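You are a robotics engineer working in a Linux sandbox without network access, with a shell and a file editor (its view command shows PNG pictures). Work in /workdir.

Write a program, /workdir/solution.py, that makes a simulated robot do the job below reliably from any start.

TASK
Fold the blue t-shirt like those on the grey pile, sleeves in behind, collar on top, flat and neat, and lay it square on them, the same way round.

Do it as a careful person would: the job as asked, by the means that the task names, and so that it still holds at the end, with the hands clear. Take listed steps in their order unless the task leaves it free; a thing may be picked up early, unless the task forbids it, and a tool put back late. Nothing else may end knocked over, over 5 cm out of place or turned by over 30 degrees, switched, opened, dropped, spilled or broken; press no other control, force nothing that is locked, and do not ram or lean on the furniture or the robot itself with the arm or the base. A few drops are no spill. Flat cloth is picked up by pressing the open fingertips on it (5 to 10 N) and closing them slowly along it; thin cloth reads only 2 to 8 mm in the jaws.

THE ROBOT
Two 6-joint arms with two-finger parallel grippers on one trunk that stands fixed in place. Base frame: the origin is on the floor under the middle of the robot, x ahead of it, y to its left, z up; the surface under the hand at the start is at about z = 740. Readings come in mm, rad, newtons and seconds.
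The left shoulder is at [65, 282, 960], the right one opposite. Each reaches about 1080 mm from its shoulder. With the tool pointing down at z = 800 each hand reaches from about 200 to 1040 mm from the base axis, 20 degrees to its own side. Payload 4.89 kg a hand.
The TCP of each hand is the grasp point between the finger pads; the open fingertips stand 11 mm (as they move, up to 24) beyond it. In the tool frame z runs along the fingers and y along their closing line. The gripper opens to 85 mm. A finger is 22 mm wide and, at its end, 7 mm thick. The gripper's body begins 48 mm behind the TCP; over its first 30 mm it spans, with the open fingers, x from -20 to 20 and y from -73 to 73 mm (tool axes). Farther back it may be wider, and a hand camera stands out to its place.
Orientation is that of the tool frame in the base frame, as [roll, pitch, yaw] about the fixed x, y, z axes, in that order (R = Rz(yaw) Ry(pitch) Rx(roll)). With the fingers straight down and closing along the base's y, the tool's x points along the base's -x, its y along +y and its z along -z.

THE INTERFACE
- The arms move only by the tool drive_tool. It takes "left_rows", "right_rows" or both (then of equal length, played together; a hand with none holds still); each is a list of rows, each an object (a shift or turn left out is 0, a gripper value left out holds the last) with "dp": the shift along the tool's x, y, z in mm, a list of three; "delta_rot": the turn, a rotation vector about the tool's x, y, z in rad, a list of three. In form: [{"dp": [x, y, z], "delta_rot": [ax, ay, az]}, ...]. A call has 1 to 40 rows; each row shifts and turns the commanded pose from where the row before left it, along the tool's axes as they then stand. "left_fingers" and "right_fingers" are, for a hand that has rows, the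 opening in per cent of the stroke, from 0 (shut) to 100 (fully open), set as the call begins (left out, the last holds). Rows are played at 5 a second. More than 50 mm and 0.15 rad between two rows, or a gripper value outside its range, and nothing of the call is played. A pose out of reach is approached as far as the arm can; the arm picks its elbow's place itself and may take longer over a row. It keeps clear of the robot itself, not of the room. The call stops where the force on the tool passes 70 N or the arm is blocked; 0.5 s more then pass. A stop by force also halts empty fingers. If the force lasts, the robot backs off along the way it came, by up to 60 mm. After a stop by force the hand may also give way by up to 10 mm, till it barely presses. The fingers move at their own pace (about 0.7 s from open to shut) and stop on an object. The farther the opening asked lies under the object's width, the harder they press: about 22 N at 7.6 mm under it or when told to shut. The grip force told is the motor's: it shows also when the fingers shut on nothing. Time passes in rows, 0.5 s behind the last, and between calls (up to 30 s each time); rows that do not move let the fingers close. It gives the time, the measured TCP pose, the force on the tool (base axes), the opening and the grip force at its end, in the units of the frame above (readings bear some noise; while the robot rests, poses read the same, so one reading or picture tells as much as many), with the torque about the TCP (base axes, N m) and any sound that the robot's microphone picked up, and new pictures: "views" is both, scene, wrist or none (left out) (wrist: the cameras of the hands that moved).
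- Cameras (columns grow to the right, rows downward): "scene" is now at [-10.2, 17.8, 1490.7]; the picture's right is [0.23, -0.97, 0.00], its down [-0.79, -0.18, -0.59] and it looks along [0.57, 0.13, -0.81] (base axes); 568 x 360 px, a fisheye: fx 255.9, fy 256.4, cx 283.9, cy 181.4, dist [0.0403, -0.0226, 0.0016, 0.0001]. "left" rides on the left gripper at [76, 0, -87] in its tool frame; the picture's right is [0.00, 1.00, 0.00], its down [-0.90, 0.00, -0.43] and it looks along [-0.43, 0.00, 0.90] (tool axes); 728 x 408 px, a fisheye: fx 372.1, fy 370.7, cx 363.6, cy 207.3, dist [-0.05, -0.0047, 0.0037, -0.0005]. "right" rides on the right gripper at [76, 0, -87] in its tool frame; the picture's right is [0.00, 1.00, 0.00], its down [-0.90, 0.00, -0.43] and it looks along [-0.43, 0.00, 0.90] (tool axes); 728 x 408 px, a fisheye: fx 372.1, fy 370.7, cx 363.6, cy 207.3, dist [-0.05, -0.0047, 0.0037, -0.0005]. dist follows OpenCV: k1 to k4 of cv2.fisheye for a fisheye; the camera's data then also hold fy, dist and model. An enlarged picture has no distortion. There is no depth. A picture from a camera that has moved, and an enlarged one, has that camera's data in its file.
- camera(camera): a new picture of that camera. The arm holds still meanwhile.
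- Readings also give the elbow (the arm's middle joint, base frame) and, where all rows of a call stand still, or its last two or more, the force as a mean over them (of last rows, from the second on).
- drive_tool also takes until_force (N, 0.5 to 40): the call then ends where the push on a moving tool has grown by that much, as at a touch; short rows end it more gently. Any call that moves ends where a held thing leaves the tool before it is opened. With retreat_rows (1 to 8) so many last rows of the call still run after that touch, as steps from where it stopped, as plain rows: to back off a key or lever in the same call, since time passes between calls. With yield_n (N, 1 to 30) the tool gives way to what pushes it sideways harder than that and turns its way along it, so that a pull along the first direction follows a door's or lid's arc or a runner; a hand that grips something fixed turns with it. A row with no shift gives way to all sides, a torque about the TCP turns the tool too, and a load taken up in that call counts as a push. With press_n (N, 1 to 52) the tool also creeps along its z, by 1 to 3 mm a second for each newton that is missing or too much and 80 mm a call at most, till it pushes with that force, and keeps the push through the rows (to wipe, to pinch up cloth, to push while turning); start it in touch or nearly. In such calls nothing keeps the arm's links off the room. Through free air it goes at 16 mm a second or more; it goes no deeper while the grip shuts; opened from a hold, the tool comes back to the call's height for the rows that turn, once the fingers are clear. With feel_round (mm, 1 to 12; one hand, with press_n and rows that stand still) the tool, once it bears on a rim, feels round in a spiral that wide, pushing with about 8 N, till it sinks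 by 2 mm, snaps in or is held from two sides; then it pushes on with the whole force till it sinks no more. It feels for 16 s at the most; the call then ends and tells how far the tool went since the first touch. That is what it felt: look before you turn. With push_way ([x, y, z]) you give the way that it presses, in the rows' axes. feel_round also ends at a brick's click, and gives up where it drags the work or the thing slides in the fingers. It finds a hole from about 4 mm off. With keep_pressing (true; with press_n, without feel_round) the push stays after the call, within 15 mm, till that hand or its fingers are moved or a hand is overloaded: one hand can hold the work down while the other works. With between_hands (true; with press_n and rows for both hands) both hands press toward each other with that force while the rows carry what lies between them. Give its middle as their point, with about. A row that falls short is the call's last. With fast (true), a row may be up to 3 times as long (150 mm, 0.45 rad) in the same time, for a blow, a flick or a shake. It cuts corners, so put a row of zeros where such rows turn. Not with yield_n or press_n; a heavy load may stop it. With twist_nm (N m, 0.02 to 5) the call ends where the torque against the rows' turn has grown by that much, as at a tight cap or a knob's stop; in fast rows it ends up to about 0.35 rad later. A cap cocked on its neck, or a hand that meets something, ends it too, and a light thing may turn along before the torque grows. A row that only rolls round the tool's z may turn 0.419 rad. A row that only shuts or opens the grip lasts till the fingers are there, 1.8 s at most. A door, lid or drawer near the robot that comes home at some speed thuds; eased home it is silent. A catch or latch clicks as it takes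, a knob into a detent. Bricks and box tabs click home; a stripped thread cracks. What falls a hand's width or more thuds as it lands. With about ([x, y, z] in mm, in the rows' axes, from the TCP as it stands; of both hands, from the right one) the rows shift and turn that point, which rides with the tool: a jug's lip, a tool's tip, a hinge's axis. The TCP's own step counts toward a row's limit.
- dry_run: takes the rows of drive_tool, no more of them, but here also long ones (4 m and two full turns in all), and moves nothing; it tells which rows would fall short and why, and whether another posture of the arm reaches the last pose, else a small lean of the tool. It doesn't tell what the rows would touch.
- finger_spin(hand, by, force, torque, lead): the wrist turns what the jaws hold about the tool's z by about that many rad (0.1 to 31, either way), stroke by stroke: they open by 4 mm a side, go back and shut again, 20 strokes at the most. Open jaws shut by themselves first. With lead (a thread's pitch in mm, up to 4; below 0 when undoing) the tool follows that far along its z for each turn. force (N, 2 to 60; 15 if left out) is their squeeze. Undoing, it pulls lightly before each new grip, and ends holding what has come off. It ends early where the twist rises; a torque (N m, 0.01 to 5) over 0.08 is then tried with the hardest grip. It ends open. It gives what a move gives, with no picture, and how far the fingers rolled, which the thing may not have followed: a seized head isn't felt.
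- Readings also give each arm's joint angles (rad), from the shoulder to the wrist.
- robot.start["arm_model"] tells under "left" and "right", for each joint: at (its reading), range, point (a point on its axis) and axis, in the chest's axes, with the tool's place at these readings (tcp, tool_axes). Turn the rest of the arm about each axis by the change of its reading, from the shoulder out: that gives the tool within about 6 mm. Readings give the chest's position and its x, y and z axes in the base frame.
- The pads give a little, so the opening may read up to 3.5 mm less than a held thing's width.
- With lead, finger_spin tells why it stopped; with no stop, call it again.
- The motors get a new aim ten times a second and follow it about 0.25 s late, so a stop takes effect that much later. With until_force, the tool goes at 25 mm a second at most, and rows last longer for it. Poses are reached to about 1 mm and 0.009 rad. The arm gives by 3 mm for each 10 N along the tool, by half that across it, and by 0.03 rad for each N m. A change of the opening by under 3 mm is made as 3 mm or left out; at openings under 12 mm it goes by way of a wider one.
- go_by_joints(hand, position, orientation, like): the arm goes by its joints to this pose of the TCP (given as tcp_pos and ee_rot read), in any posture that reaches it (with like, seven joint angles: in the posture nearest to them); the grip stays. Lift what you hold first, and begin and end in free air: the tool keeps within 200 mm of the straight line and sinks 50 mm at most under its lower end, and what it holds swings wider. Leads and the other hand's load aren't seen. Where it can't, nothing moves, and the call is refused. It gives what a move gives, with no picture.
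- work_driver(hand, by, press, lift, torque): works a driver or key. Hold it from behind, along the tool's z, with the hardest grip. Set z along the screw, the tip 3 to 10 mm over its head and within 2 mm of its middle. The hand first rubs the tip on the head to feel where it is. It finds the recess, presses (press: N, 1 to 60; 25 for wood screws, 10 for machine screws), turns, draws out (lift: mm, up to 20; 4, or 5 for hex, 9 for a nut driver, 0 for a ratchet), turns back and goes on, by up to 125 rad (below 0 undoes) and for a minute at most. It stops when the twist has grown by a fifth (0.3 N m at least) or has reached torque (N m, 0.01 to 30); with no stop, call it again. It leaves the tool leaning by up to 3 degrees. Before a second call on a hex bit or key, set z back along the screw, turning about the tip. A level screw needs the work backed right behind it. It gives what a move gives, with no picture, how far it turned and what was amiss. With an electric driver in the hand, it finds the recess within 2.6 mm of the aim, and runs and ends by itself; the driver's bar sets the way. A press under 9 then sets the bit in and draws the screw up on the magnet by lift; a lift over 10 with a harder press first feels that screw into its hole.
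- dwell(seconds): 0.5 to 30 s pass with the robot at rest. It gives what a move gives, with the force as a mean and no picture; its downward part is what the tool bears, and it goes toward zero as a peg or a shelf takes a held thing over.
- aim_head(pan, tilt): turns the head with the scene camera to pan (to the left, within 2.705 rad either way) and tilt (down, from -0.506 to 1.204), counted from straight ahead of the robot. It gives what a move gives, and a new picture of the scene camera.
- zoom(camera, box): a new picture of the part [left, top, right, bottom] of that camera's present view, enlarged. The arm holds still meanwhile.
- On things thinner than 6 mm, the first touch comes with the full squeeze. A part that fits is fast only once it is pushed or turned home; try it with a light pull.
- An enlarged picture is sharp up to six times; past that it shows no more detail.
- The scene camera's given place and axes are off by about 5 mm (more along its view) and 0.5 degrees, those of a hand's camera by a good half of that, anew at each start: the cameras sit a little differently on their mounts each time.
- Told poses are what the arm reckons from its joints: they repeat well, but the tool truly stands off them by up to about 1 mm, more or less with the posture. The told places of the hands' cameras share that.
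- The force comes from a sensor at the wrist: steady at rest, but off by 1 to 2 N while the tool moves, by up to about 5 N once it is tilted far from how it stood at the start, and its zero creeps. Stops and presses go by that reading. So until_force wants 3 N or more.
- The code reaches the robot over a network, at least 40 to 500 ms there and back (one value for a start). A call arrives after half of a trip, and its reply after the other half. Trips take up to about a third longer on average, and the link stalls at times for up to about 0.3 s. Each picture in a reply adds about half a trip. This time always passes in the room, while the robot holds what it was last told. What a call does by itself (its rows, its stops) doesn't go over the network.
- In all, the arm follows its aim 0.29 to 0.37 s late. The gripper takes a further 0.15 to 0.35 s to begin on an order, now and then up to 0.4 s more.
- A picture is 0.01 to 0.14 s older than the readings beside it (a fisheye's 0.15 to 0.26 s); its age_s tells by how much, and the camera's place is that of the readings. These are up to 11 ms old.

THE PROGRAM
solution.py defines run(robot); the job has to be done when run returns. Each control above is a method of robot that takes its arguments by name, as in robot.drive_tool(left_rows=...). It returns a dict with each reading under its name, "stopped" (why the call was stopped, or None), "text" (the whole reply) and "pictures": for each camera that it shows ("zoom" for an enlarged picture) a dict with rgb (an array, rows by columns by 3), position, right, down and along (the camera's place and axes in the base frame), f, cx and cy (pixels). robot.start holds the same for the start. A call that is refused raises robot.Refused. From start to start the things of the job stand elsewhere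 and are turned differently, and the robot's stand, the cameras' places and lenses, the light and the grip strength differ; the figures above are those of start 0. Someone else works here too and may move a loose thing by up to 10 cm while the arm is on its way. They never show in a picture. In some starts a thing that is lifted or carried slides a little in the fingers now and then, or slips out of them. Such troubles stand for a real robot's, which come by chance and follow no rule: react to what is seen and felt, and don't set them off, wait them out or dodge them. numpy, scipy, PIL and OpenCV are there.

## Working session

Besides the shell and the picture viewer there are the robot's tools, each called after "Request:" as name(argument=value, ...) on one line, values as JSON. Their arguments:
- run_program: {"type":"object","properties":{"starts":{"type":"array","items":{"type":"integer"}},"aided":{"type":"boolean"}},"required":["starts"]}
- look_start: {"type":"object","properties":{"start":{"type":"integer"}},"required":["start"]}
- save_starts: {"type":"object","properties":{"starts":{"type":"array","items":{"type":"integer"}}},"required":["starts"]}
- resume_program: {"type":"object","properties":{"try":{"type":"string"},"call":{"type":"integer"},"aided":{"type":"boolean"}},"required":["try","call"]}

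Start 0 reads:
clock: 0.0
left_tcp_pos: [614.1, 306.4, 1083.8]
left_ee_rot: [-3.141, 0.0, 3.141]
left_force: [0.0, 0.0, 0.0]
left_torque: [0.0, 0.0, 0.0]
left_gripper_width: 85.1
left_finger_force: 0.1
left_joint angles: [-0.037, 0.145, 0.0, 1.567, 1.712, 1.571, -0.037]
left_elbow: [122.0, 414.9, 1381.2]
right_tcp_pos: [527.3, -190.2, 1077.6]
right_ee_rot: [3.141, 0.0, -3.142]
right_force: [0.0, 0.0, 0.0]
right_torque: [0.0, 0.0, 0.0]
right_gripper_width: 85.1
right_finger_force: 0.2
right_joint angles: [0.195, 0.038, 0.0, 1.698, 1.737, 1.571, 0.197]
right_elbow: [74.8, -410.1, 1385.1]
chest position: [-0.0, 0.0, 959.9]
chest axes: [[1.0, 0.0, 0.0], [0.0, 1.0, 0.0], [0.0, 0.0, 1.0]]
head pan, tilt: [0.23, 0.941]
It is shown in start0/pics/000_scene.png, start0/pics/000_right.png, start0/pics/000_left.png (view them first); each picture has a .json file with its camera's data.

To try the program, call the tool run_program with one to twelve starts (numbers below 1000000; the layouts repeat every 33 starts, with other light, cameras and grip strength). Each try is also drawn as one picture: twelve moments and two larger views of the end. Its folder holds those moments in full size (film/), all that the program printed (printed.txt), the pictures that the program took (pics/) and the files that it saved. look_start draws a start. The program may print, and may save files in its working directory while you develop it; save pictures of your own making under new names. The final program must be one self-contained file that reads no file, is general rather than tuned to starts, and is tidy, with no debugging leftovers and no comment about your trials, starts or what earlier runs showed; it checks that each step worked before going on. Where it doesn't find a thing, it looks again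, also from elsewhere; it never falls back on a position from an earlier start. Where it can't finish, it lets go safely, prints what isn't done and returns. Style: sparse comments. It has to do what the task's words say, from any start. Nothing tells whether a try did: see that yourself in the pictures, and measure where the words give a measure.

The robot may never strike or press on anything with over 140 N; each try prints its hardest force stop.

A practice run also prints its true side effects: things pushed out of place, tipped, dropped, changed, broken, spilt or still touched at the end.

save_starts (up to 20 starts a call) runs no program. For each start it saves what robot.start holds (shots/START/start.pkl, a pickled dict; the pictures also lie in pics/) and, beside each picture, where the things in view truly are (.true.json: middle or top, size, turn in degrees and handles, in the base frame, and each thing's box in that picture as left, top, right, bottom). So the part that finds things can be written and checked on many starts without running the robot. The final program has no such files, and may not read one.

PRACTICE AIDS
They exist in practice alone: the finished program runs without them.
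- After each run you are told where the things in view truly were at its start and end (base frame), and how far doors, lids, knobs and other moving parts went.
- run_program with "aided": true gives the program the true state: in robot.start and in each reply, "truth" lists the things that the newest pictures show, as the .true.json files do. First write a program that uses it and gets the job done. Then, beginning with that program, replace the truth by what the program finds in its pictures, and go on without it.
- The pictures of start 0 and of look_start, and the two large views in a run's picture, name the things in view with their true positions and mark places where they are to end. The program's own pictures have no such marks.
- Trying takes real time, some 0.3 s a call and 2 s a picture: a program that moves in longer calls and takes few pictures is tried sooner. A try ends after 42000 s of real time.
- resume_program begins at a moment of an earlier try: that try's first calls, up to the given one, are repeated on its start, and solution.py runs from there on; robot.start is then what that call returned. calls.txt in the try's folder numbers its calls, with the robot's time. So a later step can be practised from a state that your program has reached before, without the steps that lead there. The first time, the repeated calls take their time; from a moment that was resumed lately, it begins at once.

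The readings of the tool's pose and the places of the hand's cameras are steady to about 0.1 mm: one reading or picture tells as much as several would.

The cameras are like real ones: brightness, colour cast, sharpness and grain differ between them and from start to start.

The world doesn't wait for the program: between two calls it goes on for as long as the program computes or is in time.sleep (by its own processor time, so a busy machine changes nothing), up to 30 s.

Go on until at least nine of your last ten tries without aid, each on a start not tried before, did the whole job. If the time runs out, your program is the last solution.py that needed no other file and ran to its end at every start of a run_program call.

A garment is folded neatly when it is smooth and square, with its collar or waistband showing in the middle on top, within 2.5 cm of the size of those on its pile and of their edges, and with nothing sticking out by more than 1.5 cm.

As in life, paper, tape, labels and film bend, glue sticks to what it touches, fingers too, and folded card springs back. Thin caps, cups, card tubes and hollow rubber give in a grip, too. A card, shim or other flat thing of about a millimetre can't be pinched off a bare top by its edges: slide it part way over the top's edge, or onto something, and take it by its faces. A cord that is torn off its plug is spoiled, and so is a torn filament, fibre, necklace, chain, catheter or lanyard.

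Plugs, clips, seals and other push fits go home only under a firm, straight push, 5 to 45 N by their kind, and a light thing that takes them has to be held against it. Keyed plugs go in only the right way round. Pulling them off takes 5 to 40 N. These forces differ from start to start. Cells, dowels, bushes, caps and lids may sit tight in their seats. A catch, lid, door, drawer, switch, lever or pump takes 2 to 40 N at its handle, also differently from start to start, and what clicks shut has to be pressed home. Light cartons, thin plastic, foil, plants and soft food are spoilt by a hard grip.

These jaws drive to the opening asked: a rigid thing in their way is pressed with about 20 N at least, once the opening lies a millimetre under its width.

```bash
cd /workdir; ls -laR . | head -50; cat start0/pics/*.json; nproc; free -g
```

```text
.:
total 16
drwxr-xr-x  4 agent agent 4096 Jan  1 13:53 .
drwxr-xr-x 22 root  root  4096 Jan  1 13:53 ..
drwxr-xr-x  2 agent agent 4096 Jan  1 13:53 pics
drwxr-xr-x  3 agent agent 4096 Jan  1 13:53 start0

./pics:
total 8
drwxr-xr-x 2 agent agent 4096 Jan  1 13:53 .
drwxr-xr-x 4 agent agent 4096 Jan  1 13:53 ..

./start0:
total 12
drwxr-xr-x 3 agent agent 4096 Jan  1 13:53 .
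drwxr-xr-x 4 agent agent 4096 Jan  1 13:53 ..
drwxr-xr-x 2 agent agent 4096 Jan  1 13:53 pics

./start0/pics:
total 1032
drwxr-xr-x 2 agent agent   4096 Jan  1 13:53 .
drwxr-xr-x 3 agent agent   4096 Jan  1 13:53 ..
-rw-r--r-- 1 agent agent    269 Jan  1  1970 000_left.json
-rw-r--r-- 1 agent agent 417176 Jan  1  1970 000_left.png
-rw-r--r-- 1 agent agent    271 Jan  1  1970 000_right.json
-rw-r--r-- 1 agent agent 345389 Jan  1  1970 000_right.png
-rw-r--r-- 1 agent agent    269 Jan  1  1970 000_scene.json
-rw-r--r-- 1 agent agent 268929 Jan  1  1970 000_scene.png
{"position": [537.6, 306.4, 1170.6], "right": [-0.0007, 1.0, 0.0005], "down": [0.9031, 0.0004, 0.4293], "along": [0.4293, 0.0008, -0.9031], "f": 372.1, "cx": 363.6, "cy": 207.3, "fy": 370.7, "dist": [-0.05, -0.0047, 0.0037, -0.0005], "model": "fisheye", "age_s": 0.195}{"position": [451.6, -190.7, 1164.4], "right": [-0.0003, 1.0, 0.0009], "down": [0.9033, -0.0001, 0.4291], "along": [0.4291, 0.0009, -0.9033], "f": 372.1, "cx": 363.6, "cy": 207.3, "fy": 370.7, "dist": [-0.05, -0.0047, 0.0037, -0.0005], "model": "fisheye", "age_s": 0.205}{"position": [-10.2, 17.8, 1490.7], "right": [0.2286, -0.9735, 0.0], "down": [-0.7864, -0.1847, -0.5894], "along": [0.5738, 0.1347, -0.8078], "f": 255.9, "cx": 283.9, "cy": 181.4, "fy": 256.4, "dist": [0.0403, -0.0226, 0.0016, 0.0001], "model": "fisheye", "age_s": 0.2}2
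               total        used        free      shared  buff/cache   available
Mem:               3           0           3           0           0           3
Swap:              0           0           0
```

View /workdir/start0/pics/000_scene.png

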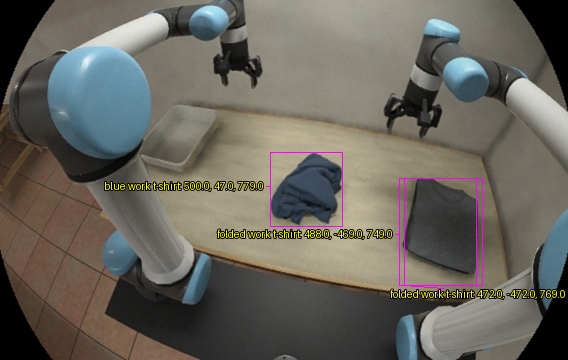

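View /workdir/start0/pics/000_left.png

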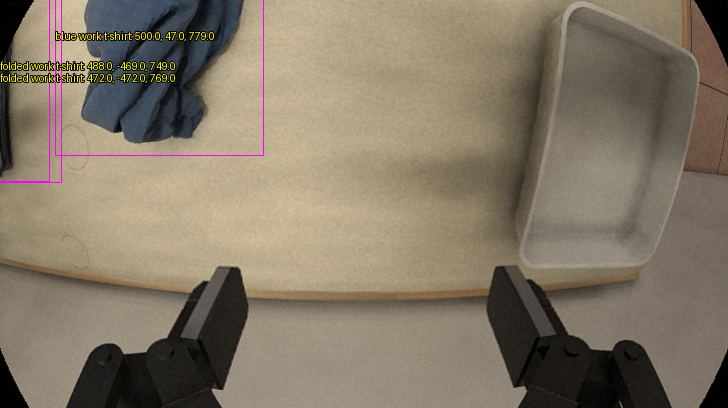

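View /workdir/start0/pics/000_right.png

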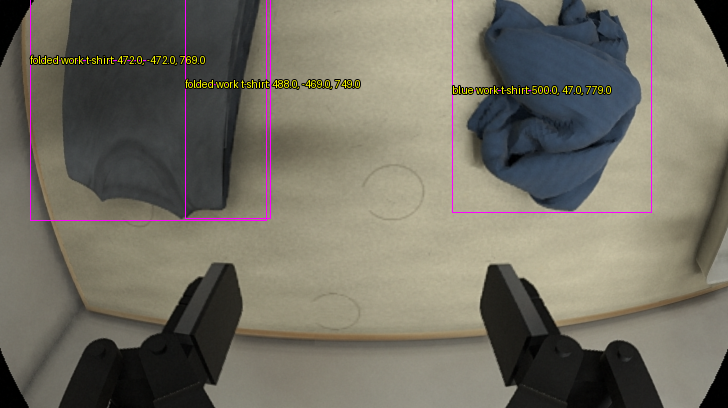

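Request:
save_starts(starts=[0,1,2,3,4,5,6,7,8,9,10,11,12,13,14,15,16,17,18,19])

```text
shots/0: start.pkl, pics/000_scene.true.json, pics/000_right.true.json, pics/000_left.true.json
shots/1: start.pkl, pics/000_scene.true.json, pics/000_right.true.json, pics/000_left.true.json
shots/2: start.pkl, pics/000_scene.true.json, pics/000_right.true.json, pics/000_left.true.json
shots/3: start.pkl, pics/000_scene.true.json, pics/000_right.true.json, pics/000_left.true.json
shots/4: start.pkl, pics/000_scene.true.json, pics/000_right.true.json, pics/000_left.true.json
shots/5: start.pkl, pics/000_scene.true.json, pics/000_right.true.json, pics/000_left.true.json
shots/6: start.pkl, pics/000_scene.true.json, pics/000_right.true.json, pics/000_left.true.json
shots/7: start.pkl, pics/000_scene.true.json, pics/000_right.true.json, pics/000_left.true.json
shots/8: start.pkl, pics/000_scene.true.json, pics/000_right.true.json, pics/000_left.true.json
shots/9: start.pkl, pics/000_scene.true.json, pics/000_right.true.json, pics/000_left.true.json
shots/10: start.pkl, pics/000_scene.true.json, pics/000_right.true.json, pics/000_left.true.json
shots/11: start.pkl, pics/000_scene.true.json, pics/000_right.true.json, pics/000_left.true.json
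shots/12: start.pkl, pics/000_scene.true.json, pics/000_right.true.json, pics/000_left.true.json
shots/13: start.pkl, pics/000_scene.true.json, pics/000_right.true.json, pics/000_left.true.json
shots/14: start.pkl, pics/000_scene.true.json, pics/000_right.true.json, pics/000_left.true.json
shots/15: start.pkl, pics/000_scene.true.json, pics/000_right.true.json, pics/000_left.true.json
shots/16: start.pkl, pics/000_scene.true.json, pics/000_right.true.json, pics/000_left.true.json
shots/17: start.pkl, pics/000_scene.true.json, pics/000_right.true.json, pics/000_left.true.json
shots/18: start.pkl, pics/000_scene.true.json, pics/000_right.true.json, pics/000_left.true.json
shots/19: start.pkl, pics/000_scene.true.json, pics/000_right.true.json, pics/000_left.true.json
```

Request:
look_start(start=1)

```text
clock: 0.0
left_tcp_pos: [470.6, -57.3, 1103.8]
left_ee_rot: [-3.141, 0.0, -3.141]
left_force: [0.0, 0.0, 0.0]
left_torque: [0.0, 0.0, 0.0]
left_gripper_width: 85.3
left_finger_force: 0.0
left_joint angles: [0.646, 0.295, 0.0, 1.328, 1.625, 1.571, 0.646]
left_elbow: [155.0, 340.0, 1366.8]
right_tcp_pos: [459.2, -593.3, 1070.1]
right_ee_rot: [-3.138, 0.002, -3.14]
right_force: [0.0, 0.0, 0.0]
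right_torque: [0.0, 0.0, 0.0]
right_gripper_width: 85.3
right_finger_force: 0.0
right_joint angles: [-0.723, -0.173, 0.0, 1.915, 1.745, 1.573, -0.724]
right_elbow: [10.1, -367.0, 1379.1]
chest position: [-0.0, -0.1, 959.9]
chest axes: [[1.0, 0.0004, 0.0], [-0.0004, 1.0, 0.0], [0.0, 0.0, 1.0]]
head pan, tilt: [-0.791, 0.946]
pictures: runs/002_start1/pics/000_scene.png, runs/002_start1/pics/000_right.png, runs/002_start1/pics/000_left.png
```

Request:
save_starts(starts=[20,21,22,23,24,25,26,27,28,29,30,31,32])

```text
shots/20: start.pkl, pics/000_scene.true.json, pics/000_right.true.json, pics/000_left.true.json
shots/21: start.pkl, pics/000_scene.true.json, pics/000_right.true.json, pics/000_left.true.json
shots/22: start.pkl, pics/000_scene.true.json, pics/000_right.true.json, pics/000_left.true.json
shots/23: start.pkl, pics/000_scene.true.json, pics/000_right.true.json, pics/000_left.true.json
shots/24: start.pkl, pics/000_scene.true.json, pics/000_right.true.json, pics/000_left.true.json
shots/25: start.pkl, pics/000_scene.true.json, pics/000_right.true.json, pics/000_left.true.json
shots/26: start.pkl, pics/000_scene.true.json, pics/000_right.true.json, pics/000_left.true.json
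shots/27: start.pkl, pics/000_scene.true.json, pics/000_right.true.json, pics/000_left.true.json
shots/28: start.pkl, pics/000_scene.true.json, pics/000_right.true.json, pics/000_left.true.json
shots/29: start.pkl, pics/000_scene.true.json, pics/000_right.true.json, pics/000_left.true.json
shots/30: start.pkl, pics/000_scene.true.json, pics/000_right.true.json, pics/000_left.true.json
shots/31: start.pkl, pics/000_scene.true.json, pics/000_right.true.json, pics/000_left.true.json
shots/32: start.pkl, pics/000_scene.true.json, pics/000_right.true.json, pics/000_left.true.json
```

```bash
cd /workdir; cat shots/0/pics/000_scene.true.json; echo; cat shots/1/pics/000_scene.true.json; python3 -c "
import pickle
d=pickle.load(open('shots/0/start.pkl','rb'))
for k,v in d.items():
    if k!='pictures': print(k,':',v)
print({k:(v if k!='rgb' else v.shape) for k,v in d['pictures']['scene'].items()})
"; pip list 2>/dev/null; which gcc g++ cc clang
```

```text
{"time_s": 0.0, "things": [{"name": "blue work t-shirt", "centre": [500.0, 47.0, 779.0], "corners": [[386.0, -38.0, 745.0], [577.0, -55.0, 787.0], [638.0, 87.0, 743.0], [367.0, 143.0, 753.0]], "top_z": 852.0, "own_corners": [[369.0, 63.0, 742.0], [451.0, 56.0, 742.0], [502.0, -23.0, 741.0], [397.0, 149.0, 741.0]], "lies_open": 0.14, "neck": [621.0, 62.0, 742.0], "box": [270, 152, 342, 226]}, {"name": "folded work t-shirt", "centre": [472.0, -472.0, 769.0], "size": [286.0, 372.0, 20.0], "yaw": -101.0, "tilt": 0, "foot_top_z": [760.0, 779.0], "box": [404, 178, 482, 285]}, {"name": "folded work t-shirt", "centre": [488.0, -469.0, 749.0], "size": [286.0, 372.0, 20.0], "yaw": -104.0, "tilt": 0, "foot_top_z": [736.0, 762.0], "box": [399, 178, 476, 285]}]}
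{"time_s": 0.0, "things": [{"name": "blue work t-shirt", "centre": [515.0, -427.0, 779.0], "corners": [[371.0, -348.0, 753.0], [411.0, -525.0, 745.0], [604.0, -518.0, 786.0], [647.0, -370.0, 743.0]], "top_z": 852.0, "own_corners": [[382.0, -427.0, 742.0], [465.0, -424.0, 742.0], [525.0, -496.0, 741.0], [400.0, -338.0, 741.0]], "lies_open": 0.14, "neck": [632.0, -397.0, 742.0], "box": [217, 124, 284, 192]}, {"name": "folded work t-shirt", "centre": [514.0, -903.0, 769.0], "size": [286.0, 372.0, 20.0], "yaw": -84.0, "tilt": 0, "foot_top_z": [760.0, 779.0]}, {"name": "folded work t-shirt", "centre": [529.0, -892.0, 749.0], "size": [286.0, 372.0, 20.0], "yaw": -87.0, "tilt": 0, "foot_top_z": [736.0, 762.0]}]}stopped : None
text : clock: 0.0
left_tcp_pos: [614.1, 306.4, 1083.8]
left_ee_rot: [-3.141, 0.0, 3.141]
left_force: [0.0, 0.0, 0.0]
left_torque: [0.0, 0.0, 0.0]
left_gripper_width: 85.1
left_finger_force: 0.1
left_joint angles: [-0.037, 0.145, 0.0, 1.567, 1.712, 1.571, -0.037]
left_elbow: [122.0, 414.9, 1381.2]
right_tcp_pos: [527.3, -190.2, 1077.6]
right_ee_rot: [3.141, 0.0, -3.142]
right_force: [0.0, 0.0, 0.0]
right_torque: [0.0, 0.0, 0.0]
right_gripper_width: 85.1
right_finger_force: 0.2
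right_joint angles: [0.195, 0.038, 0.0, 1.698, 1.737, 1.571, 0.197]
right_elbow: [74.8, -410.1, 1385.1]
chest position: [-0.0, 0.0, 959.9]
chest axes: [[1.0, 0.0, 0.0], [0.0, 1.0, 0.0], [0.0, 0.0, 1.0]]
head pan, tilt: [0.23, 0.941]
clock : 0.0
left_tcp_pos : [614.1, 306.4, 1083.8]
left_ee_rot : [-3.141, 0.0, 3.141]
left_force : [0.0, 0.0, 0.0]
left_torque : [0.0, 0.0, 0.0]
left_gripper_width : 85.1
left_finger_force : 0.1
left_joint angles : [-0.037, 0.145, 0.0, 1.567, 1.712, 1.571, -0.037]
left_elbow : [122.0, 414.9, 1381.2]
right_tcp_pos : [527.3, -190.2, 1077.6]
right_ee_rot : [3.141, 0.0, -3.142]
right_force : [0.0, 0.0, 0.0]
right_torque : [0.0, 0.0, 0.0]
right_gripper_width : 85.1
right_finger_force : 0.2
right_joint angles : [0.195, 0.038, 0.0, 1.698, 1.737, 1.571, 0.197]
right_elbow : [74.8, -410.1, 1385.1]
chest position : [-0.0, 0.0, 959.9]
chest axes : [[1.0, 0.0, 0.0], [0.0, 1.0, 0.0], [0.0, 0.0, 1.0]]
head pan, tilt : [0.23, 0.941]
arm_model : {'left': {'at': [-0.03718, 0.14469, 0.0, 1.56661, 1.71147, 1.57062, -0.03718], 'range': [[-2.96706, 2.96706], [-1.65806, 1.95477], [0.0, 0.0], [0.03491, 2.86234], [-1.15192, 4.76475], [-2.96706, 2.96706], [-3.05433, 3.05433]], 'point': [[60.0, 420.0, 0.0], [65.1, 282.1, 0.0], [65.1, 282.1, 0.0], [121.5, 415.3, 420.6], [509.4, 429.7, 365.7], [514.1, 302.8, 365.7], [614.0, 306.4, 265.7]], 'axis': [[0.0, 0.0, -1.0], [-0.0371, 0.9993, 0.0], [0.0, 0.0, 0.0], [-0.0371, 0.9993, 0.0], [0.0371, -0.9993, 0.0], [0.9993, 0.0371, 0.0001], [-0.0001, 0.0002, 1.0]], 'slides': [False, False, False, False, False, False, False], 'tcp': [614.1, 306.4, 123.6], 'tool_axes': [[-1.0, 0.0001, -0.0001], [0.0001, 1.0, -0.0002], [0.0001, -0.0002, -1.0]]}, 'right': {'at': [0.19635, 0.0391, 0.0, 1.69855, 1.73748, 1.57027, 0.19635], 'range': [[-2.96706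, 2.96706], [-1.65806, 1.95477], [0.0, 0.0], [0.03491, 2.86234], [-1.15192, 4.76475], [-2.96706, 2.96706], [-3.05433, 3.05433]], 'point': [[60.0, -420.0, 0.0], [33.1, -284.7, 0.0], [33.1, -284.7, 0.0], [74.9, -409.9, 424.7], [454.0, -334.5, 359.6], [429.3, -210.0, 359.6], [527.3, -190.4, 259.6]], 'axis': [[0.0, 0.0, 1.0], [-0.195, 0.9808, 0.0], [0.0, 0.0, 0.0], [-0.195, 0.9808, 0.0], [0.195, -0.9808, 0.0], [-0.9808, -0.195, 0.0002], [-0.0003, 0.0004, -1.0]], 'slides': [False, False, False, False, False, False, False], 'tcp': [527.3, -190.4, 117.5], 'tool_axes': [[-1.0, 0.0001, 0.0003], [0.0001, 1.0, 0.0004], [-0.0003, 0.0004, -1.0]]}}
{'position': array([ -10.2,   17.8, 1490.7]), 'right': array([ 0.2286, -0.9735,  0.    ]), 'down': array([-0.7864, -0.1847, -0.5894]), 'along': array([ 0.5738,  0.1347, -0.8078]), 'f': 255.9, 'cx': 283.9, 'cy': 181.4, 'fy': 256.4, 'dist': array([ 0.0403, -0.0226,  0.0016,  0.0001]), 'model': 'fisheye', 'age_s': 0.2, 'rgb': (360, 568, 3)}which: no gcc in (/usr/local/sbin:/usr/local/bin:/usr/sbin:/usr/bin:/sbin:/bin)
which: no g++ in (/usr/local/sbin:/usr/local/bin:/usr/sbin:/usr/bin:/sbin:/bin)
which: no cc in (/usr/local/sbin:/usr/local/bin:/usr/sbin:/usr/bin:/sbin:/bin)
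which: no clang in (/usr/local/sbin:/usr/local/bin:/usr/sbin:/usr/bin:/sbin:/bin)
```

```bash
cd /workdir; python3 -V; python3 -c "
import pkgutil
print(sorted(m.name for m in pkgutil.iter_modules() if 'site-packages' in str(getattr(m.module_finder,'path',''))))
import numpy,scipy,cv2,PIL
print(numpy.__version__,scipy.__version__,cv2.__version__,PIL.__version__)
"; python3 - <<'E'
import json,pickle,numpy as np
from PIL import Image
for s in range(33):
    d=pickle.load(open(f'shots/{s}/start.pkl','rb'))
    th={}
    for c in ('scene','left','right'):
        for t in json.load(open(f'shots/{s}/pics/000_{c}.true.json'))['things']:
            th[(t['name'],tuple(t['centre']))]=t
    print(s,d['head pan, tilt'],d['left_tcp_pos'],d['right_tcp_pos'],d['chest position'])
    for t in th.values():
        print('    ',{k:v for k,v in t.items() if k in('name','centre','size','yaw','top_z','lies_open','neck','foot_top_z')})
ims=[pickle.load(open(f'shots/{s}/start.pkl','rb'))['pictures']['scene']['rgb'] for s in range(33)]
for k in range(3):
    sub=ims[k*12:k*12+12]
    sub+= [np.zeros_like(ims[0])]*(12-len(sub))
    Image.fromarray(np.vstack([np.hstack(sub[r*3:r*3+3]) for r in range(4)])).save(f'pics/m{k}.png')
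E
```

```text
Python 3.13.15
['OpenGL', 'PIL', 'absl', 'etils', 'fsspec', 'glfw', 'importlib_resources', 'mujoco', 'numpy', 'scipy', 'typing_extensions', 'zipp']
2.3.5 1.16.1 4.12.0 12.3.0
0 [0.23, 0.941] [614.1, 306.4, 1083.8] [527.3, -190.2, 1077.6] [-0.0, 0.0, 959.9]
     {'name': 'blue work t-shirt', 'centre': [500.0, 47.0, 779.0], 'top_z': 852.0, 'lies_open': 0.14, 'neck': [621.0, 62.0, 742.0]}
     {'name': 'folded work t-shirt', 'centre': [472.0, -472.0, 769.0], 'size': [286.0, 372.0, 20.0], 'yaw': -101.0, 'foot_top_z': [760.0, 779.0]}
     {'name': 'folded work t-shirt', 'centre': [488.0, -469.0, 749.0], 'size': [286.0, 372.0, 20.0], 'yaw': -104.0, 'foot_top_z': [736.0, 762.0]}
1 [-0.791, 0.946] [470.6, -57.3, 1103.8] [459.2, -593.3, 1070.1] [-0.0, -0.1, 959.9]
     {'name': 'blue work t-shirt', 'centre': [515.0, -427.0, 779.0], 'top_z': 852.0, 'lies_open': 0.14, 'neck': [632.0, -397.0, 742.0]}
     {'name': 'folded work t-shirt', 'centre': [514.0, -903.0, 769.0], 'size': [286.0, 372.0, 20.0], 'yaw': -84.0, 'foot_top_z': [760.0, 779.0]}
     {'name': 'folded work t-shirt', 'centre': [529.0, -892.0, 749.0], 'size': [286.0, 372.0, 20.0], 'yaw': -87.0, 'foot_top_z': [736.0, 762.0]}
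2 [0.014, 0.785] [618.7, 436.4, 1114.0] [549.4, -111.3, 1021.9] [-0.1, -0.1, 960.2]
     {'name': 'blue work t-shirt', 'centre': [486.0, 25.0, 779.0], 'top_z': 852.0, 'lies_open': 0.14, 'neck': [599.0, -20.0, 742.0]}
     {'name': 'folded work t-shirt', 'centre': [570.0, -281.0, 769.0], 'size': [286.0, 372.0, 20.0], 'yaw': -93.0, 'foot_top_z': [760.0, 779.0]}
     {'name': 'folded work t-shirt', 'centre': [587.0, -282.0, 749.0], 'size': [286.0, 372.0, 20.0], 'yaw': -96.0, 'foot_top_z': [736.0, 762.0]}
     {'name': 'white washing tub', 'centre': [685.0, 690.0, 775.0], 'size': [330.0, 260.0, 70.0], 'yaw': -4.0, 'foot_top_z': [740.0, 810.0]}
3 [0.325, 0.745] [623.8, 467.1, 1043.1] [555.9, -73.7, 1052.2] [0.0, -0.0, 960.0]
     {'name': 'blue work t-shirt', 'centre': [741.0, 240.0, 779.0], 'top_z': 852.0, 'lies_open': 0.14, 'neck': [849.0, 185.0, 742.0]}
     {'name': 'folded work t-shirt', 'centre': [763.0, -230.0, 769.0], 'size': [286.0, 372.0, 20.0], 'yaw': -88.0, 'foot_top_z': [760.0, 779.0]}
     {'name': 'folded work t-shirt', 'centre': [779.0, -224.0, 749.0], 'size': [286.0, 372.0, 20.0], 'yaw': -90.0, 'foot_top_z': [736.0, 762.0]}
4 [0.175, 0.808] [528.2, 188.0, 1047.9] [660.0, -281.2, 1055.9] [0.1, 0.0, 960.0]
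     {'name': 'blue work t-shirt', 'centre': [672.0, 48.0, 779.0], 'top_z': 853.0, 'lies_open': 0.14, 'neck': [794.0, 43.0, 742.0]}
     {'name': 'folded work t-shirt', 'centre': [663.0, -364.0, 769.0], 'size': [286.0, 372.0, 20.0], 'yaw': -91.0, 'foot_top_z': [760.0, 779.0]}
     {'name': 'folded work t-shirt', 'centre': [680.0, -362.0, 749.0], 'size': [286.0, 372.0, 20.0], 'yaw': -94.0, 'foot_top_z': [736.0, 762.0]}
5 [-0.105, 0.752] [543.9, 136.9, 1103.6] [611.0, -378.2, 1112.6] [0.1, 0.1, 960.1]
     {'name': 'blue work t-shirt', 'centre': [774.0, -151.0, 779.0], 'top_z': 852.0, 'lies_open': 0.14, 'neck': [894.0, -169.0, 742.0]}
6 [0.052, 0.991] [537.3, 391.8, 1095.6] [593.7, -123.0, 1105.3] [0.1, 0.0, 960.0]
     {'name': 'blue work t-shirt', 'centre': [529.0, 138.0, 779.0], 'top_z': 852.0, 'lies_open': 0.14, 'neck': [633.0, 77.0, 742.0]}
     {'name': 'folded work t-shirt', 'centre': [510.0, -376.0, 769.0], 'size': [286.0, 372.0, 20.0], 'yaw': -85.0, 'foot_top_z': [760.0, 779.0]}
     {'name': 'folded work t-shirt', 'centre': [525.0, -366.0, 749.0], 'size': [286.0, 372.0, 20.0], 'yaw': -88.0, 'foot_top_z': [736.0, 762.0]}
7 [0.279, 1.005] [483.2, 285.4, 1092.4] [522.2, -203.7, 1020.7] [-0.1, -0.1, 960.1]
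     {'name': 'blue work t-shirt', 'centre': [397.0, 10.0, 779.0], 'top_z': 852.0, 'lies_open': 0.14, 'neck': [519.0, 15.0, 742.0]}
     {'name': 'folded work t-shirt', 'centre': [526.0, -414.0, 769.0], 'size': [286.0, 372.0, 20.0], 'yaw': -87.0, 'foot_top_z': [760.0, 779.0]}
     {'name': 'folded work t-shirt', 'centre': [541.0, -406.0, 749.0], 'size': [286.0, 372.0, 20.0], 'yaw': -89.0, 'foot_top_z': [736.0, 762.0]}
8 [-0.408, 0.935] [574.4, 286.2, 1022.7] [687.1, -294.7, 1047.4] [0.0, 0.1, 959.9]
     {'name': 'blue work t-shirt', 'centre': [549.0, 87.0, 779.0], 'top_z': 852.0, 'lies_open': 0.14, 'neck': [670.0, 85.0, 742.0]}
     {'name': 'folded work t-shirt', 'centre': [515.0, -427.0, 769.0], 'size': [286.0, 372.0, 20.0], 'yaw': -89.0, 'foot_top_z': [760.0, 779.0]}
     {'name': 'folded work t-shirt', 'centre': [532.0, -423.0, 749.0], 'size': [286.0, 372.0, 20.0], 'yaw': -92.0, 'foot_top_z': [736.0, 762.0]}
9 [-0.028, 0.436] [622.4, 243.8, 1067.6] [651.1, -237.4, 1034.7] [-0.2, -0.2, 960.0]
     {'name': 'blue work t-shirt', 'centre': [654.0, -30.0, 779.0], 'top_z': 853.0, 'lies_open': 0.14, 'neck': [767.0, -75.0, 742.0]}
     {'name': 'folded work t-shirt', 'centre': [649.0, -305.0, 769.0], 'size': [286.0, 372.0, 20.0], 'yaw': -107.0, 'foot_top_z': [760.0, 779.0]}
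     {'name': 'folded work t-shirt', 'centre': [663.0, -297.0, 749.0], 'size': [286.0, 372.0, 20.0], 'yaw': -109.0, 'foot_top_z': [736.0, 762.0]}
10 [-0.216, 0.949] [618.7, 286.6, 1116.1] [522.3, -202.5, 1035.3] [-0.1, -0.0, 960.0]
     {'name': 'blue work t-shirt', 'centre': [544.0, -75.0, 779.0], 'top_z': 852.0, 'lies_open': 0.14, 'neck': [661.0, -108.0, 742.0]}
     {'name': 'folded work t-shirt', 'centre': [478.0, -469.0, 769.0], 'size': [286.0, 372.0, 20.0], 'yaw': -92.0, 'foot_top_z': [760.0, 779.0]}
     {'name': 'folded work t-shirt', 'centre': [494.0, -468.0, 749.0], 'size': [286.0, 372.0, 20.0], 'yaw': -94.0, 'foot_top_z': [736.0, 762.0]}
11 [0.103, 1.19] [685.6, 343.4, 1069.5] [637.8, -316.6, 1073.2] [0.1, -0.0, 960.0]
     {'name': 'blue work t-shirt', 'centre': [561.0, 49.0, 779.0], 'top_z': 852.0, 'lies_open': 0.14, 'neck': [682.0, 32.0, 742.0]}
     {'name': 'folded work t-shirt', 'centre': [608.0, -333.0, 769.0], 'size': [286.0, 372.0, 20.0], 'yaw': -100.0, 'foot_top_z': [760.0, 779.0]}
     {'name': 'folded work t-shirt', 'centre': [624.0, -332.0, 749.0], 'size': [286.0, 372.0, 20.0], 'yaw': -102.0, 'foot_top_z': [736.0, 762.0]}
     {'name': 'white washing tub', 'centre': [735.0, 640.0, 775.0], 'size': [330.0, 260.0, 70.0], 'yaw': -4.0, 'foot_top_z': [740.0, 810.0]}
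12 [0.124, 0.841] [684.1, 286.1, 1034.2] [628.2, -189.6, 1103.3] [0.1, -0.1, 959.8]
     {'name': 'blue work t-shirt', 'centre': [569.0, 58.0, 779.0], 'top_z': 852.0, 'lies_open': 0.14, 'neck': [690.0, 52.0, 742.0]}
     {'name': 'folded work t-shirt', 'centre': [556.0, -387.0, 769.0], 'size': [286.0, 372.0, 20.0], 'yaw': -102.0, 'foot_top_z': [760.0, 779.0]}
     {'name': 'folded work t-shirt', 'centre': [571.0, -384.0, 749.0], 'size': [286.0, 372.0, 20.0], 'yaw': -104.0, 'foot_top_z': [736.0, 762.0]}
13 [0.061, 0.819] [511.2, 229.5, 1092.2] [553.7, -256.6, 1114.3] [-0.1, -0.1, 960.0]
     {'name': 'blue work t-shirt', 'centre': [672.0, -4.0, 779.0], 'top_z': 852.0, 'lies_open': 0.14, 'neck': [787.0, -42.0, 742.0]}
     {'name': 'folded work t-shirt', 'centre': [746.0, -445.0, 769.0], 'size': [286.0, 372.0, 20.0], 'yaw': -88.0, 'foot_top_z': [760.0, 779.0]}
14 [0.377, 0.939] [565.7, 365.2, 1011.8] [558.1, -49.9, 1026.6] [0.1, -0.1, 959.9]
     {'name': 'blue work t-shirt', 'centre': [488.0, 159.0, 779.0], 'top_z': 852.0, 'lies_open': 0.14, 'neck': [607.0, 133.0, 742.0]}
     {'name': 'folded work t-shirt', 'centre': [569.0, -362.0, 769.0], 'size': [286.0, 372.0, 20.0], 'yaw': -84.0, 'foot_top_z': [760.0, 779.0]}
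     {'name': 'folded work t-shirt', 'centre': [584.0, -351.0, 749.0], 'size': [286.0, 372.0, 20.0], 'yaw': -87.0, 'foot_top_z': [736.0, 762.0]}
15 [0.215, 0.819] [552.8, 349.7, 1099.8] [548.3, -117.0, 1014.4] [-0.0, 0.1, 959.9]
     {'name': 'blue work t-shirt', 'centre': [669.0, 95.0, 779.0], 'top_z': 852.0, 'lies_open': 0.14, 'neck': [772.0, 30.0, 742.0]}
     {'name': 'folded work t-shirt', 'centre': [698.0, -411.0, 769.0], 'size': [286.0, 372.0, 20.0], 'yaw': -89.0, 'foot_top_z': [760.0, 779.0]}
     {'name': 'folded work t-shirt', 'centre': [715.0, -406.0, 749.0], 'size': [286.0, 372.0, 20.0], 'yaw': -92.0, 'foot_top_z': [736.0, 762.0]}
16 [0.48, 0.822] [508.8, 235.3, 1109.7] [529.6, -183.6, 1045.1] [0.1, 0.0, 959.8]
     {'name': 'blue work t-shirt', 'centre': [661.0, 53.0, 779.0], 'top_z': 852.0, 'lies_open': 0.14, 'neck': [780.0, 80.0, 742.0]}
     {'name': 'folded work t-shirt', 'centre': [659.0, -391.0, 769.0], 'size': [286.0, 372.0, 20.0], 'yaw': -69.0, 'foot_top_z': [760.0, 779.0]}
     {'name': 'folded work t-shirt', 'centre': [669.0, -386.0, 749.0], 'size': [286.0, 372.0, 20.0], 'yaw': -72.0, 'foot_top_z': [736.0, 762.0]}
17 [0.044, 0.888] [587.8, 197.0, 1038.0] [525.8, -273.7, 1079.2] [-0.0, 0.1, 960.0]
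     {'name': 'blue work t-shirt', 'centre': [483.0, -50.0, 779.0], 'top_z': 852.0, 'lies_open': 0.14, 'neck': [603.0, -70.0, 742.0]}
     {'name': 'folded work t-shirt', 'centre': [573.0, -441.0, 769.0], 'size': [286.0, 372.0, 20.0], 'yaw': -92.0, 'foot_top_z': [760.0, 779.0]}
     {'name': 'folded work t-shirt', 'centre': [590.0, -440.0, 749.0], 'size': [286.0, 372.0, 20.0], 'yaw': -95.0, 'foot_top_z': [736.0, 762.0]}
18 [0.428, 0.756] [672.4, 364.8, 1090.6] [582.7, -200.0, 1045.0] [0.0, -0.2, 960.0]
     {'name': 'blue work t-shirt', 'centre': [550.0, 72.0, 779.0], 'top_z': 852.0, 'lies_open': 0.14, 'neck': [663.0, 28.0, 742.0]}
     {'name': 'folded work t-shirt', 'centre': [568.0, -343.0, 769.0], 'size': [286.0, 372.0, 20.0], 'yaw': -96.0, 'foot_top_z': [760.0, 779.0]}
     {'name': 'folded work t-shirt', 'centre': [584.0, -345.0, 749.0], 'size': [286.0, 372.0, 20.0], 'yaw': -98.0, 'foot_top_z': [736.0, 762.0]}
     {'name': 'white washing tub', 'centre': [735.0, 640.0, 775.0], 'size': [330.0, 260.0, 70.0], 'yaw': -4.0, 'foot_top_z': [740.0, 810.0]}
19 [0.173, 0.798] [661.5, 292.2, 1074.4] [587.7, -245.6, 1113.6] [-0.0, -0.2, 960.0]
     {'name': 'blue work t-shirt', 'centre': [562.0, 45.0, 779.0], 'top_z': 852.0, 'lies_open': 0.14, 'neck': [681.0, 69.0, 742.0]}
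     {'name': 'folded work t-shirt', 'centre': [605.0, -388.0, 769.0], 'size': [286.0, 372.0, 20.0], 'yaw': -87.0, 'foot_top_z': [760.0, 779.0]}
     {'name': 'folded work t-shirt', 'centre': [621.0, -380.0, 749.0], 'size': [286.0, 372.0, 20.0], 'yaw': -89.0, 'foot_top_z': [736.0, 762.0]}
20 [-0.192, 0.918] [612.9, 192.7, 1023.3] [521.7, -205.3, 1030.6] [-0.1, -0.2, 959.8]
     {'name': 'blue work t-shirt', 'centre': [526.0, -78.0, 779.0], 'top_z': 852.0, 'lies_open': 0.14, 'neck': [637.0, -129.0, 742.0]}
     {'name': 'folded work t-shirt', 'centre': [582.0, -454.0, 769.0], 'size': [286.0, 372.0, 20.0], 'yaw': -82.0, 'foot_top_z': [760.0, 779.0]}
     {'name': 'folded work t-shirt', 'centre': [596.0, -439.0, 749.0], 'size': [286.0, 372.0, 20.0], 'yaw': -84.0, 'foot_top_z': [736.0, 762.0]}
21 [0.061, 0.761] [645.3, 178.4, 1061.4] [653.4, -321.7, 1042.3] [-0.1, -0.2, 959.9]
     {'name': 'blue work t-shirt', 'centre': [747.0, 15.0, 779.0], 'top_z': 852.0, 'lies_open': 0.14, 'neck': [868.0, 9.0, 742.0]}
     {'name': 'folded work t-shirt', 'centre': [751.0, -502.0, 769.0], 'size': [286.0, 372.0, 20.0], 'yaw': -82.0, 'foot_top_z': [760.0, 779.0]}
     {'name': 'folded work t-shirt', 'centre': [765.0, -488.0, 749.0], 'size': [286.0, 372.0, 20.0], 'yaw': -85.0, 'foot_top_z': [736.0, 762.0]}
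22 [0.737, 0.785] [558.3, 400.5, 1066.5] [610.7, -104.7, 1026.1] [-0.1, 0.1, 960.1]
     {'name': 'blue work t-shirt', 'centre': [602.0, 123.0, 779.0], 'top_z': 852.0, 'lies_open': 0.14, 'neck': [711.0, 70.0, 742.0]}
     {'name': 'folded work t-shirt', 'centre': [631.0, -300.0, 769.0], 'size': [286.0, 372.0, 20.0], 'yaw': -88.0, 'foot_top_z': [760.0, 779.0]}
     {'name': 'folded work t-shirt', 'centre': [649.0, -294.0, 749.0], 'size': [286.0, 372.0, 20.0], 'yaw': -91.0, 'foot_top_z': [736.0, 762.0]}
23 [-0.14, 0.997] [561.3, 291.9, 1072.1] [602.9, -186.1, 1028.0] [0.1, 0.1, 959.9]
     {'name': 'blue work t-shirt', 'centre': [581.0, 95.0, 779.0], 'top_z': 852.0, 'lies_open': 0.14, 'neck': [699.0, 123.0, 742.0]}
     {'name': 'folded work t-shirt', 'centre': [594.0, -332.0, 769.0], 'size': [286.0, 372.0, 20.0], 'yaw': -90.0, 'foot_top_z': [760.0, 779.0]}
     {'name': 'folded work t-shirt', 'centre': [611.0, -328.0, 749.0], 'size': [286.0, 372.0, 20.0], 'yaw': -92.0, 'foot_top_z': [736.0, 762.0]}
24 [-0.152, 0.834] [594.7, 412.0, 1020.8] [586.7, -123.4, 1078.4] [0.0, 0.1, 960.1]
     {'name': 'blue work t-shirt', 'centre': [382.0, 90.0, 779.0], 'top_z': 852.0, 'lies_open': 0.14, 'neck': [498.0, 54.0, 742.0]}
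     {'name': 'folded work t-shirt', 'centre': [413.0, -235.0, 769.0], 'size': [286.0, 372.0, 20.0], 'yaw': -92.0, 'foot_top_z': [760.0, 779.0]}
     {'name': 'folded work t-shirt', 'centre': [430.0, -234.0, 749.0], 'size': [286.0, 372.0, 20.0], 'yaw': -94.0, 'foot_top_z': [736.0, 762.0]}
     {'name': 'white washing tub', 'centre': [635.0, 740.0, 775.0], 'size': [330.0, 260.0, 70.0], 'yaw': -4.0, 'foot_top_z': [740.0, 810.0]}
25 [0.351, 0.929] [497.5, 443.3, 1068.5] [474.3, 16.6, 1105.1] [0.0, 0.2, 960.0]
     {'name': 'blue work t-shirt', 'centre': [493.0, 185.0, 779.0], 'top_z': 852.0, 'lies_open': 0.14, 'neck': [598.0, 123.0, 742.0]}
     {'name': 'folded work t-shirt', 'centre': [571.0, -209.0, 769.0], 'size': [286.0, 372.0, 20.0], 'yaw': -94.0, 'foot_top_z': [760.0, 779.0]}
     {'name': 'folded work t-shirt', 'centre': [587.0, -211.0, 749.0], 'size': [286.0, 372.0, 20.0], 'yaw': -97.0, 'foot_top_z': [736.0, 762.0]}
26 [-0.518, 1.185] [674.6, 305.2, 1073.2] [602.6, -178.2, 1102.9] [-0.2, -0.0, 960.0]
     {'name': 'blue work t-shirt', 'centre': [595.0, -16.0, 779.0], 'top_z': 852.0, 'lies_open': 0.14, 'neck': [716.0, -26.0, 742.0]}
     {'name': 'folded work t-shirt', 'centre': [586.0, -319.0, 769.0], 'size': [286.0, 372.0, 20.0], 'yaw': -102.0, 'foot_top_z': [760.0, 779.0]}
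     {'name': 'folded work t-shirt', 'centre': [601.0, -316.0, 749.0], 'size': [286.0, 372.0, 20.0], 'yaw': -104.0, 'foot_top_z': [736.0, 762.0]}
27 [0.321, 0.895] [604.8, 274.7, 1031.1] [661.3, -212.9, 1069.4] [-0.1, -0.0, 960.2]
     {'name': 'blue work t-shirt', 'centre': [666.0, -25.0, 779.0], 'top_z': 852.0, 'lies_open': 0.14, 'neck': [786.0, -46.0, 742.0]}
     {'name': 'folded work t-shirt', 'centre': [703.0, -369.0, 769.0], 'size': [286.0, 372.0, 20.0], 'yaw': -107.0, 'foot_top_z': [760.0, 779.0]}
     {'name': 'folded work t-shirt', 'centre': [717.0, -362.0, 749.0], 'size': [286.0, 372.0, 20.0], 'yaw': -109.0, 'foot_top_z': [736.0, 762.0]}
28 [-0.391, 0.511] [536.6, 161.8, 1043.1] [556.0, -278.0, 1058.8] [0.0, 0.1, 960.1]
     {'name': 'blue work t-shirt', 'centre': [607.0, -89.0, 779.0], 'top_z': 852.0, 'lies_open': 0.14, 'neck': [729.0, -94.0, 742.0]}
     {'name': 'folded work t-shirt', 'centre': [640.0, -497.0, 769.0], 'size': [286.0, 372.0, 20.0], 'yaw': -68.0, 'foot_top_z': [760.0, 779.0]}
     {'name': 'folded work t-shirt', 'centre': [649.0, -493.0, 749.0], 'size': [286.0, 372.0, 20.0], 'yaw': -71.0, 'foot_top_z': [736.0, 762.0]}
29 [0.091, 0.92] [682.0, 344.0, 1072.9] [553.9, -275.6, 1079.4] [0.0, -0.1, 960.0]
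     {'name': 'blue work t-shirt', 'centre': [671.0, 56.0, 779.0], 'top_z': 852.0, 'lies_open': 0.14, 'neck': [792.0, 59.0, 742.0]}
     {'name': 'folded work t-shirt', 'centre': [682.0, -376.0, 769.0], 'size': [286.0, 372.0, 20.0], 'yaw': -107.0, 'foot_top_z': [760.0, 779.0]}
     {'name': 'folded work t-shirt', 'centre': [696.0, -368.0, 749.0], 'size': [286.0, 372.0, 20.0], 'yaw': -110.0, 'foot_top_z': [736.0, 762.0]}
30 [0.021, 0.934] [536.5, 413.4, 1098.2] [548.9, -113.0, 1022.5] [-0.1, 0.1, 959.9]
     {'name': 'blue work t-shirt', 'centre': [787.0, 198.0, 779.0], 'top_z': 852.0, 'lies_open': 0.14, 'neck': [895.0, 143.0, 742.0]}
     {'name': 'folded work t-shirt', 'centre': [853.0, -223.0, 769.0], 'size': [286.0, 372.0, 20.0], 'yaw': -100.0, 'foot_top_z': [760.0, 779.0]}
     {'name': 'folded work t-shirt', 'centre': [869.0, -222.0, 749.0], 'size': [286.0, 372.0, 20.0], 'yaw': -102.0, 'foot_top_z': [736.0, 762.0]}
31 [-0.445, 0.817] [633.7, 49.9, 1014.5] [449.4, -503.4, 1012.2] [0.1, -0.0, 960.1]
     {'name': 'blue work t-shirt', 'centre': [734.0, -321.0, 779.0], 'top_z': 852.0, 'lies_open': 0.14, 'neck': [846.0, -368.0, 742.0]}
32 [-0.028, 0.859] [655.1, 331.5, 1063.0] [536.1, -163.5, 1022.6] [-0.0, -0.2, 960.0]
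     {'name': 'blue work t-shirt', 'centre': [437.0, 68.0, 779.0], 'top_z': 852.0, 'lies_open': 0.14, 'neck': [540.0, 3.0, 742.0]}
     {'name': 'folded work t-shirt', 'centre': [534.0, -312.0, 769.0], 'size': [286.0, 372.0, 20.0], 'yaw': -77.0, 'foot_top_z': [760.0, 779.0]}
     {'name': 'folded work t-shirt', 'centre': [547.0, -300.0, 749.0], 'size': [286.0, 372.0, 20.0], 'yaw': -80.0, 'foot_top_z': [736.0, 762.0]}
     {'name': 'white washing tub', 'centre': [635.0, 640.0, 775.0], 'size': [330.0, 260.0, 70.0], 'yaw': -4.0, 'foot_top_z': [740.0, 810.0]}
```

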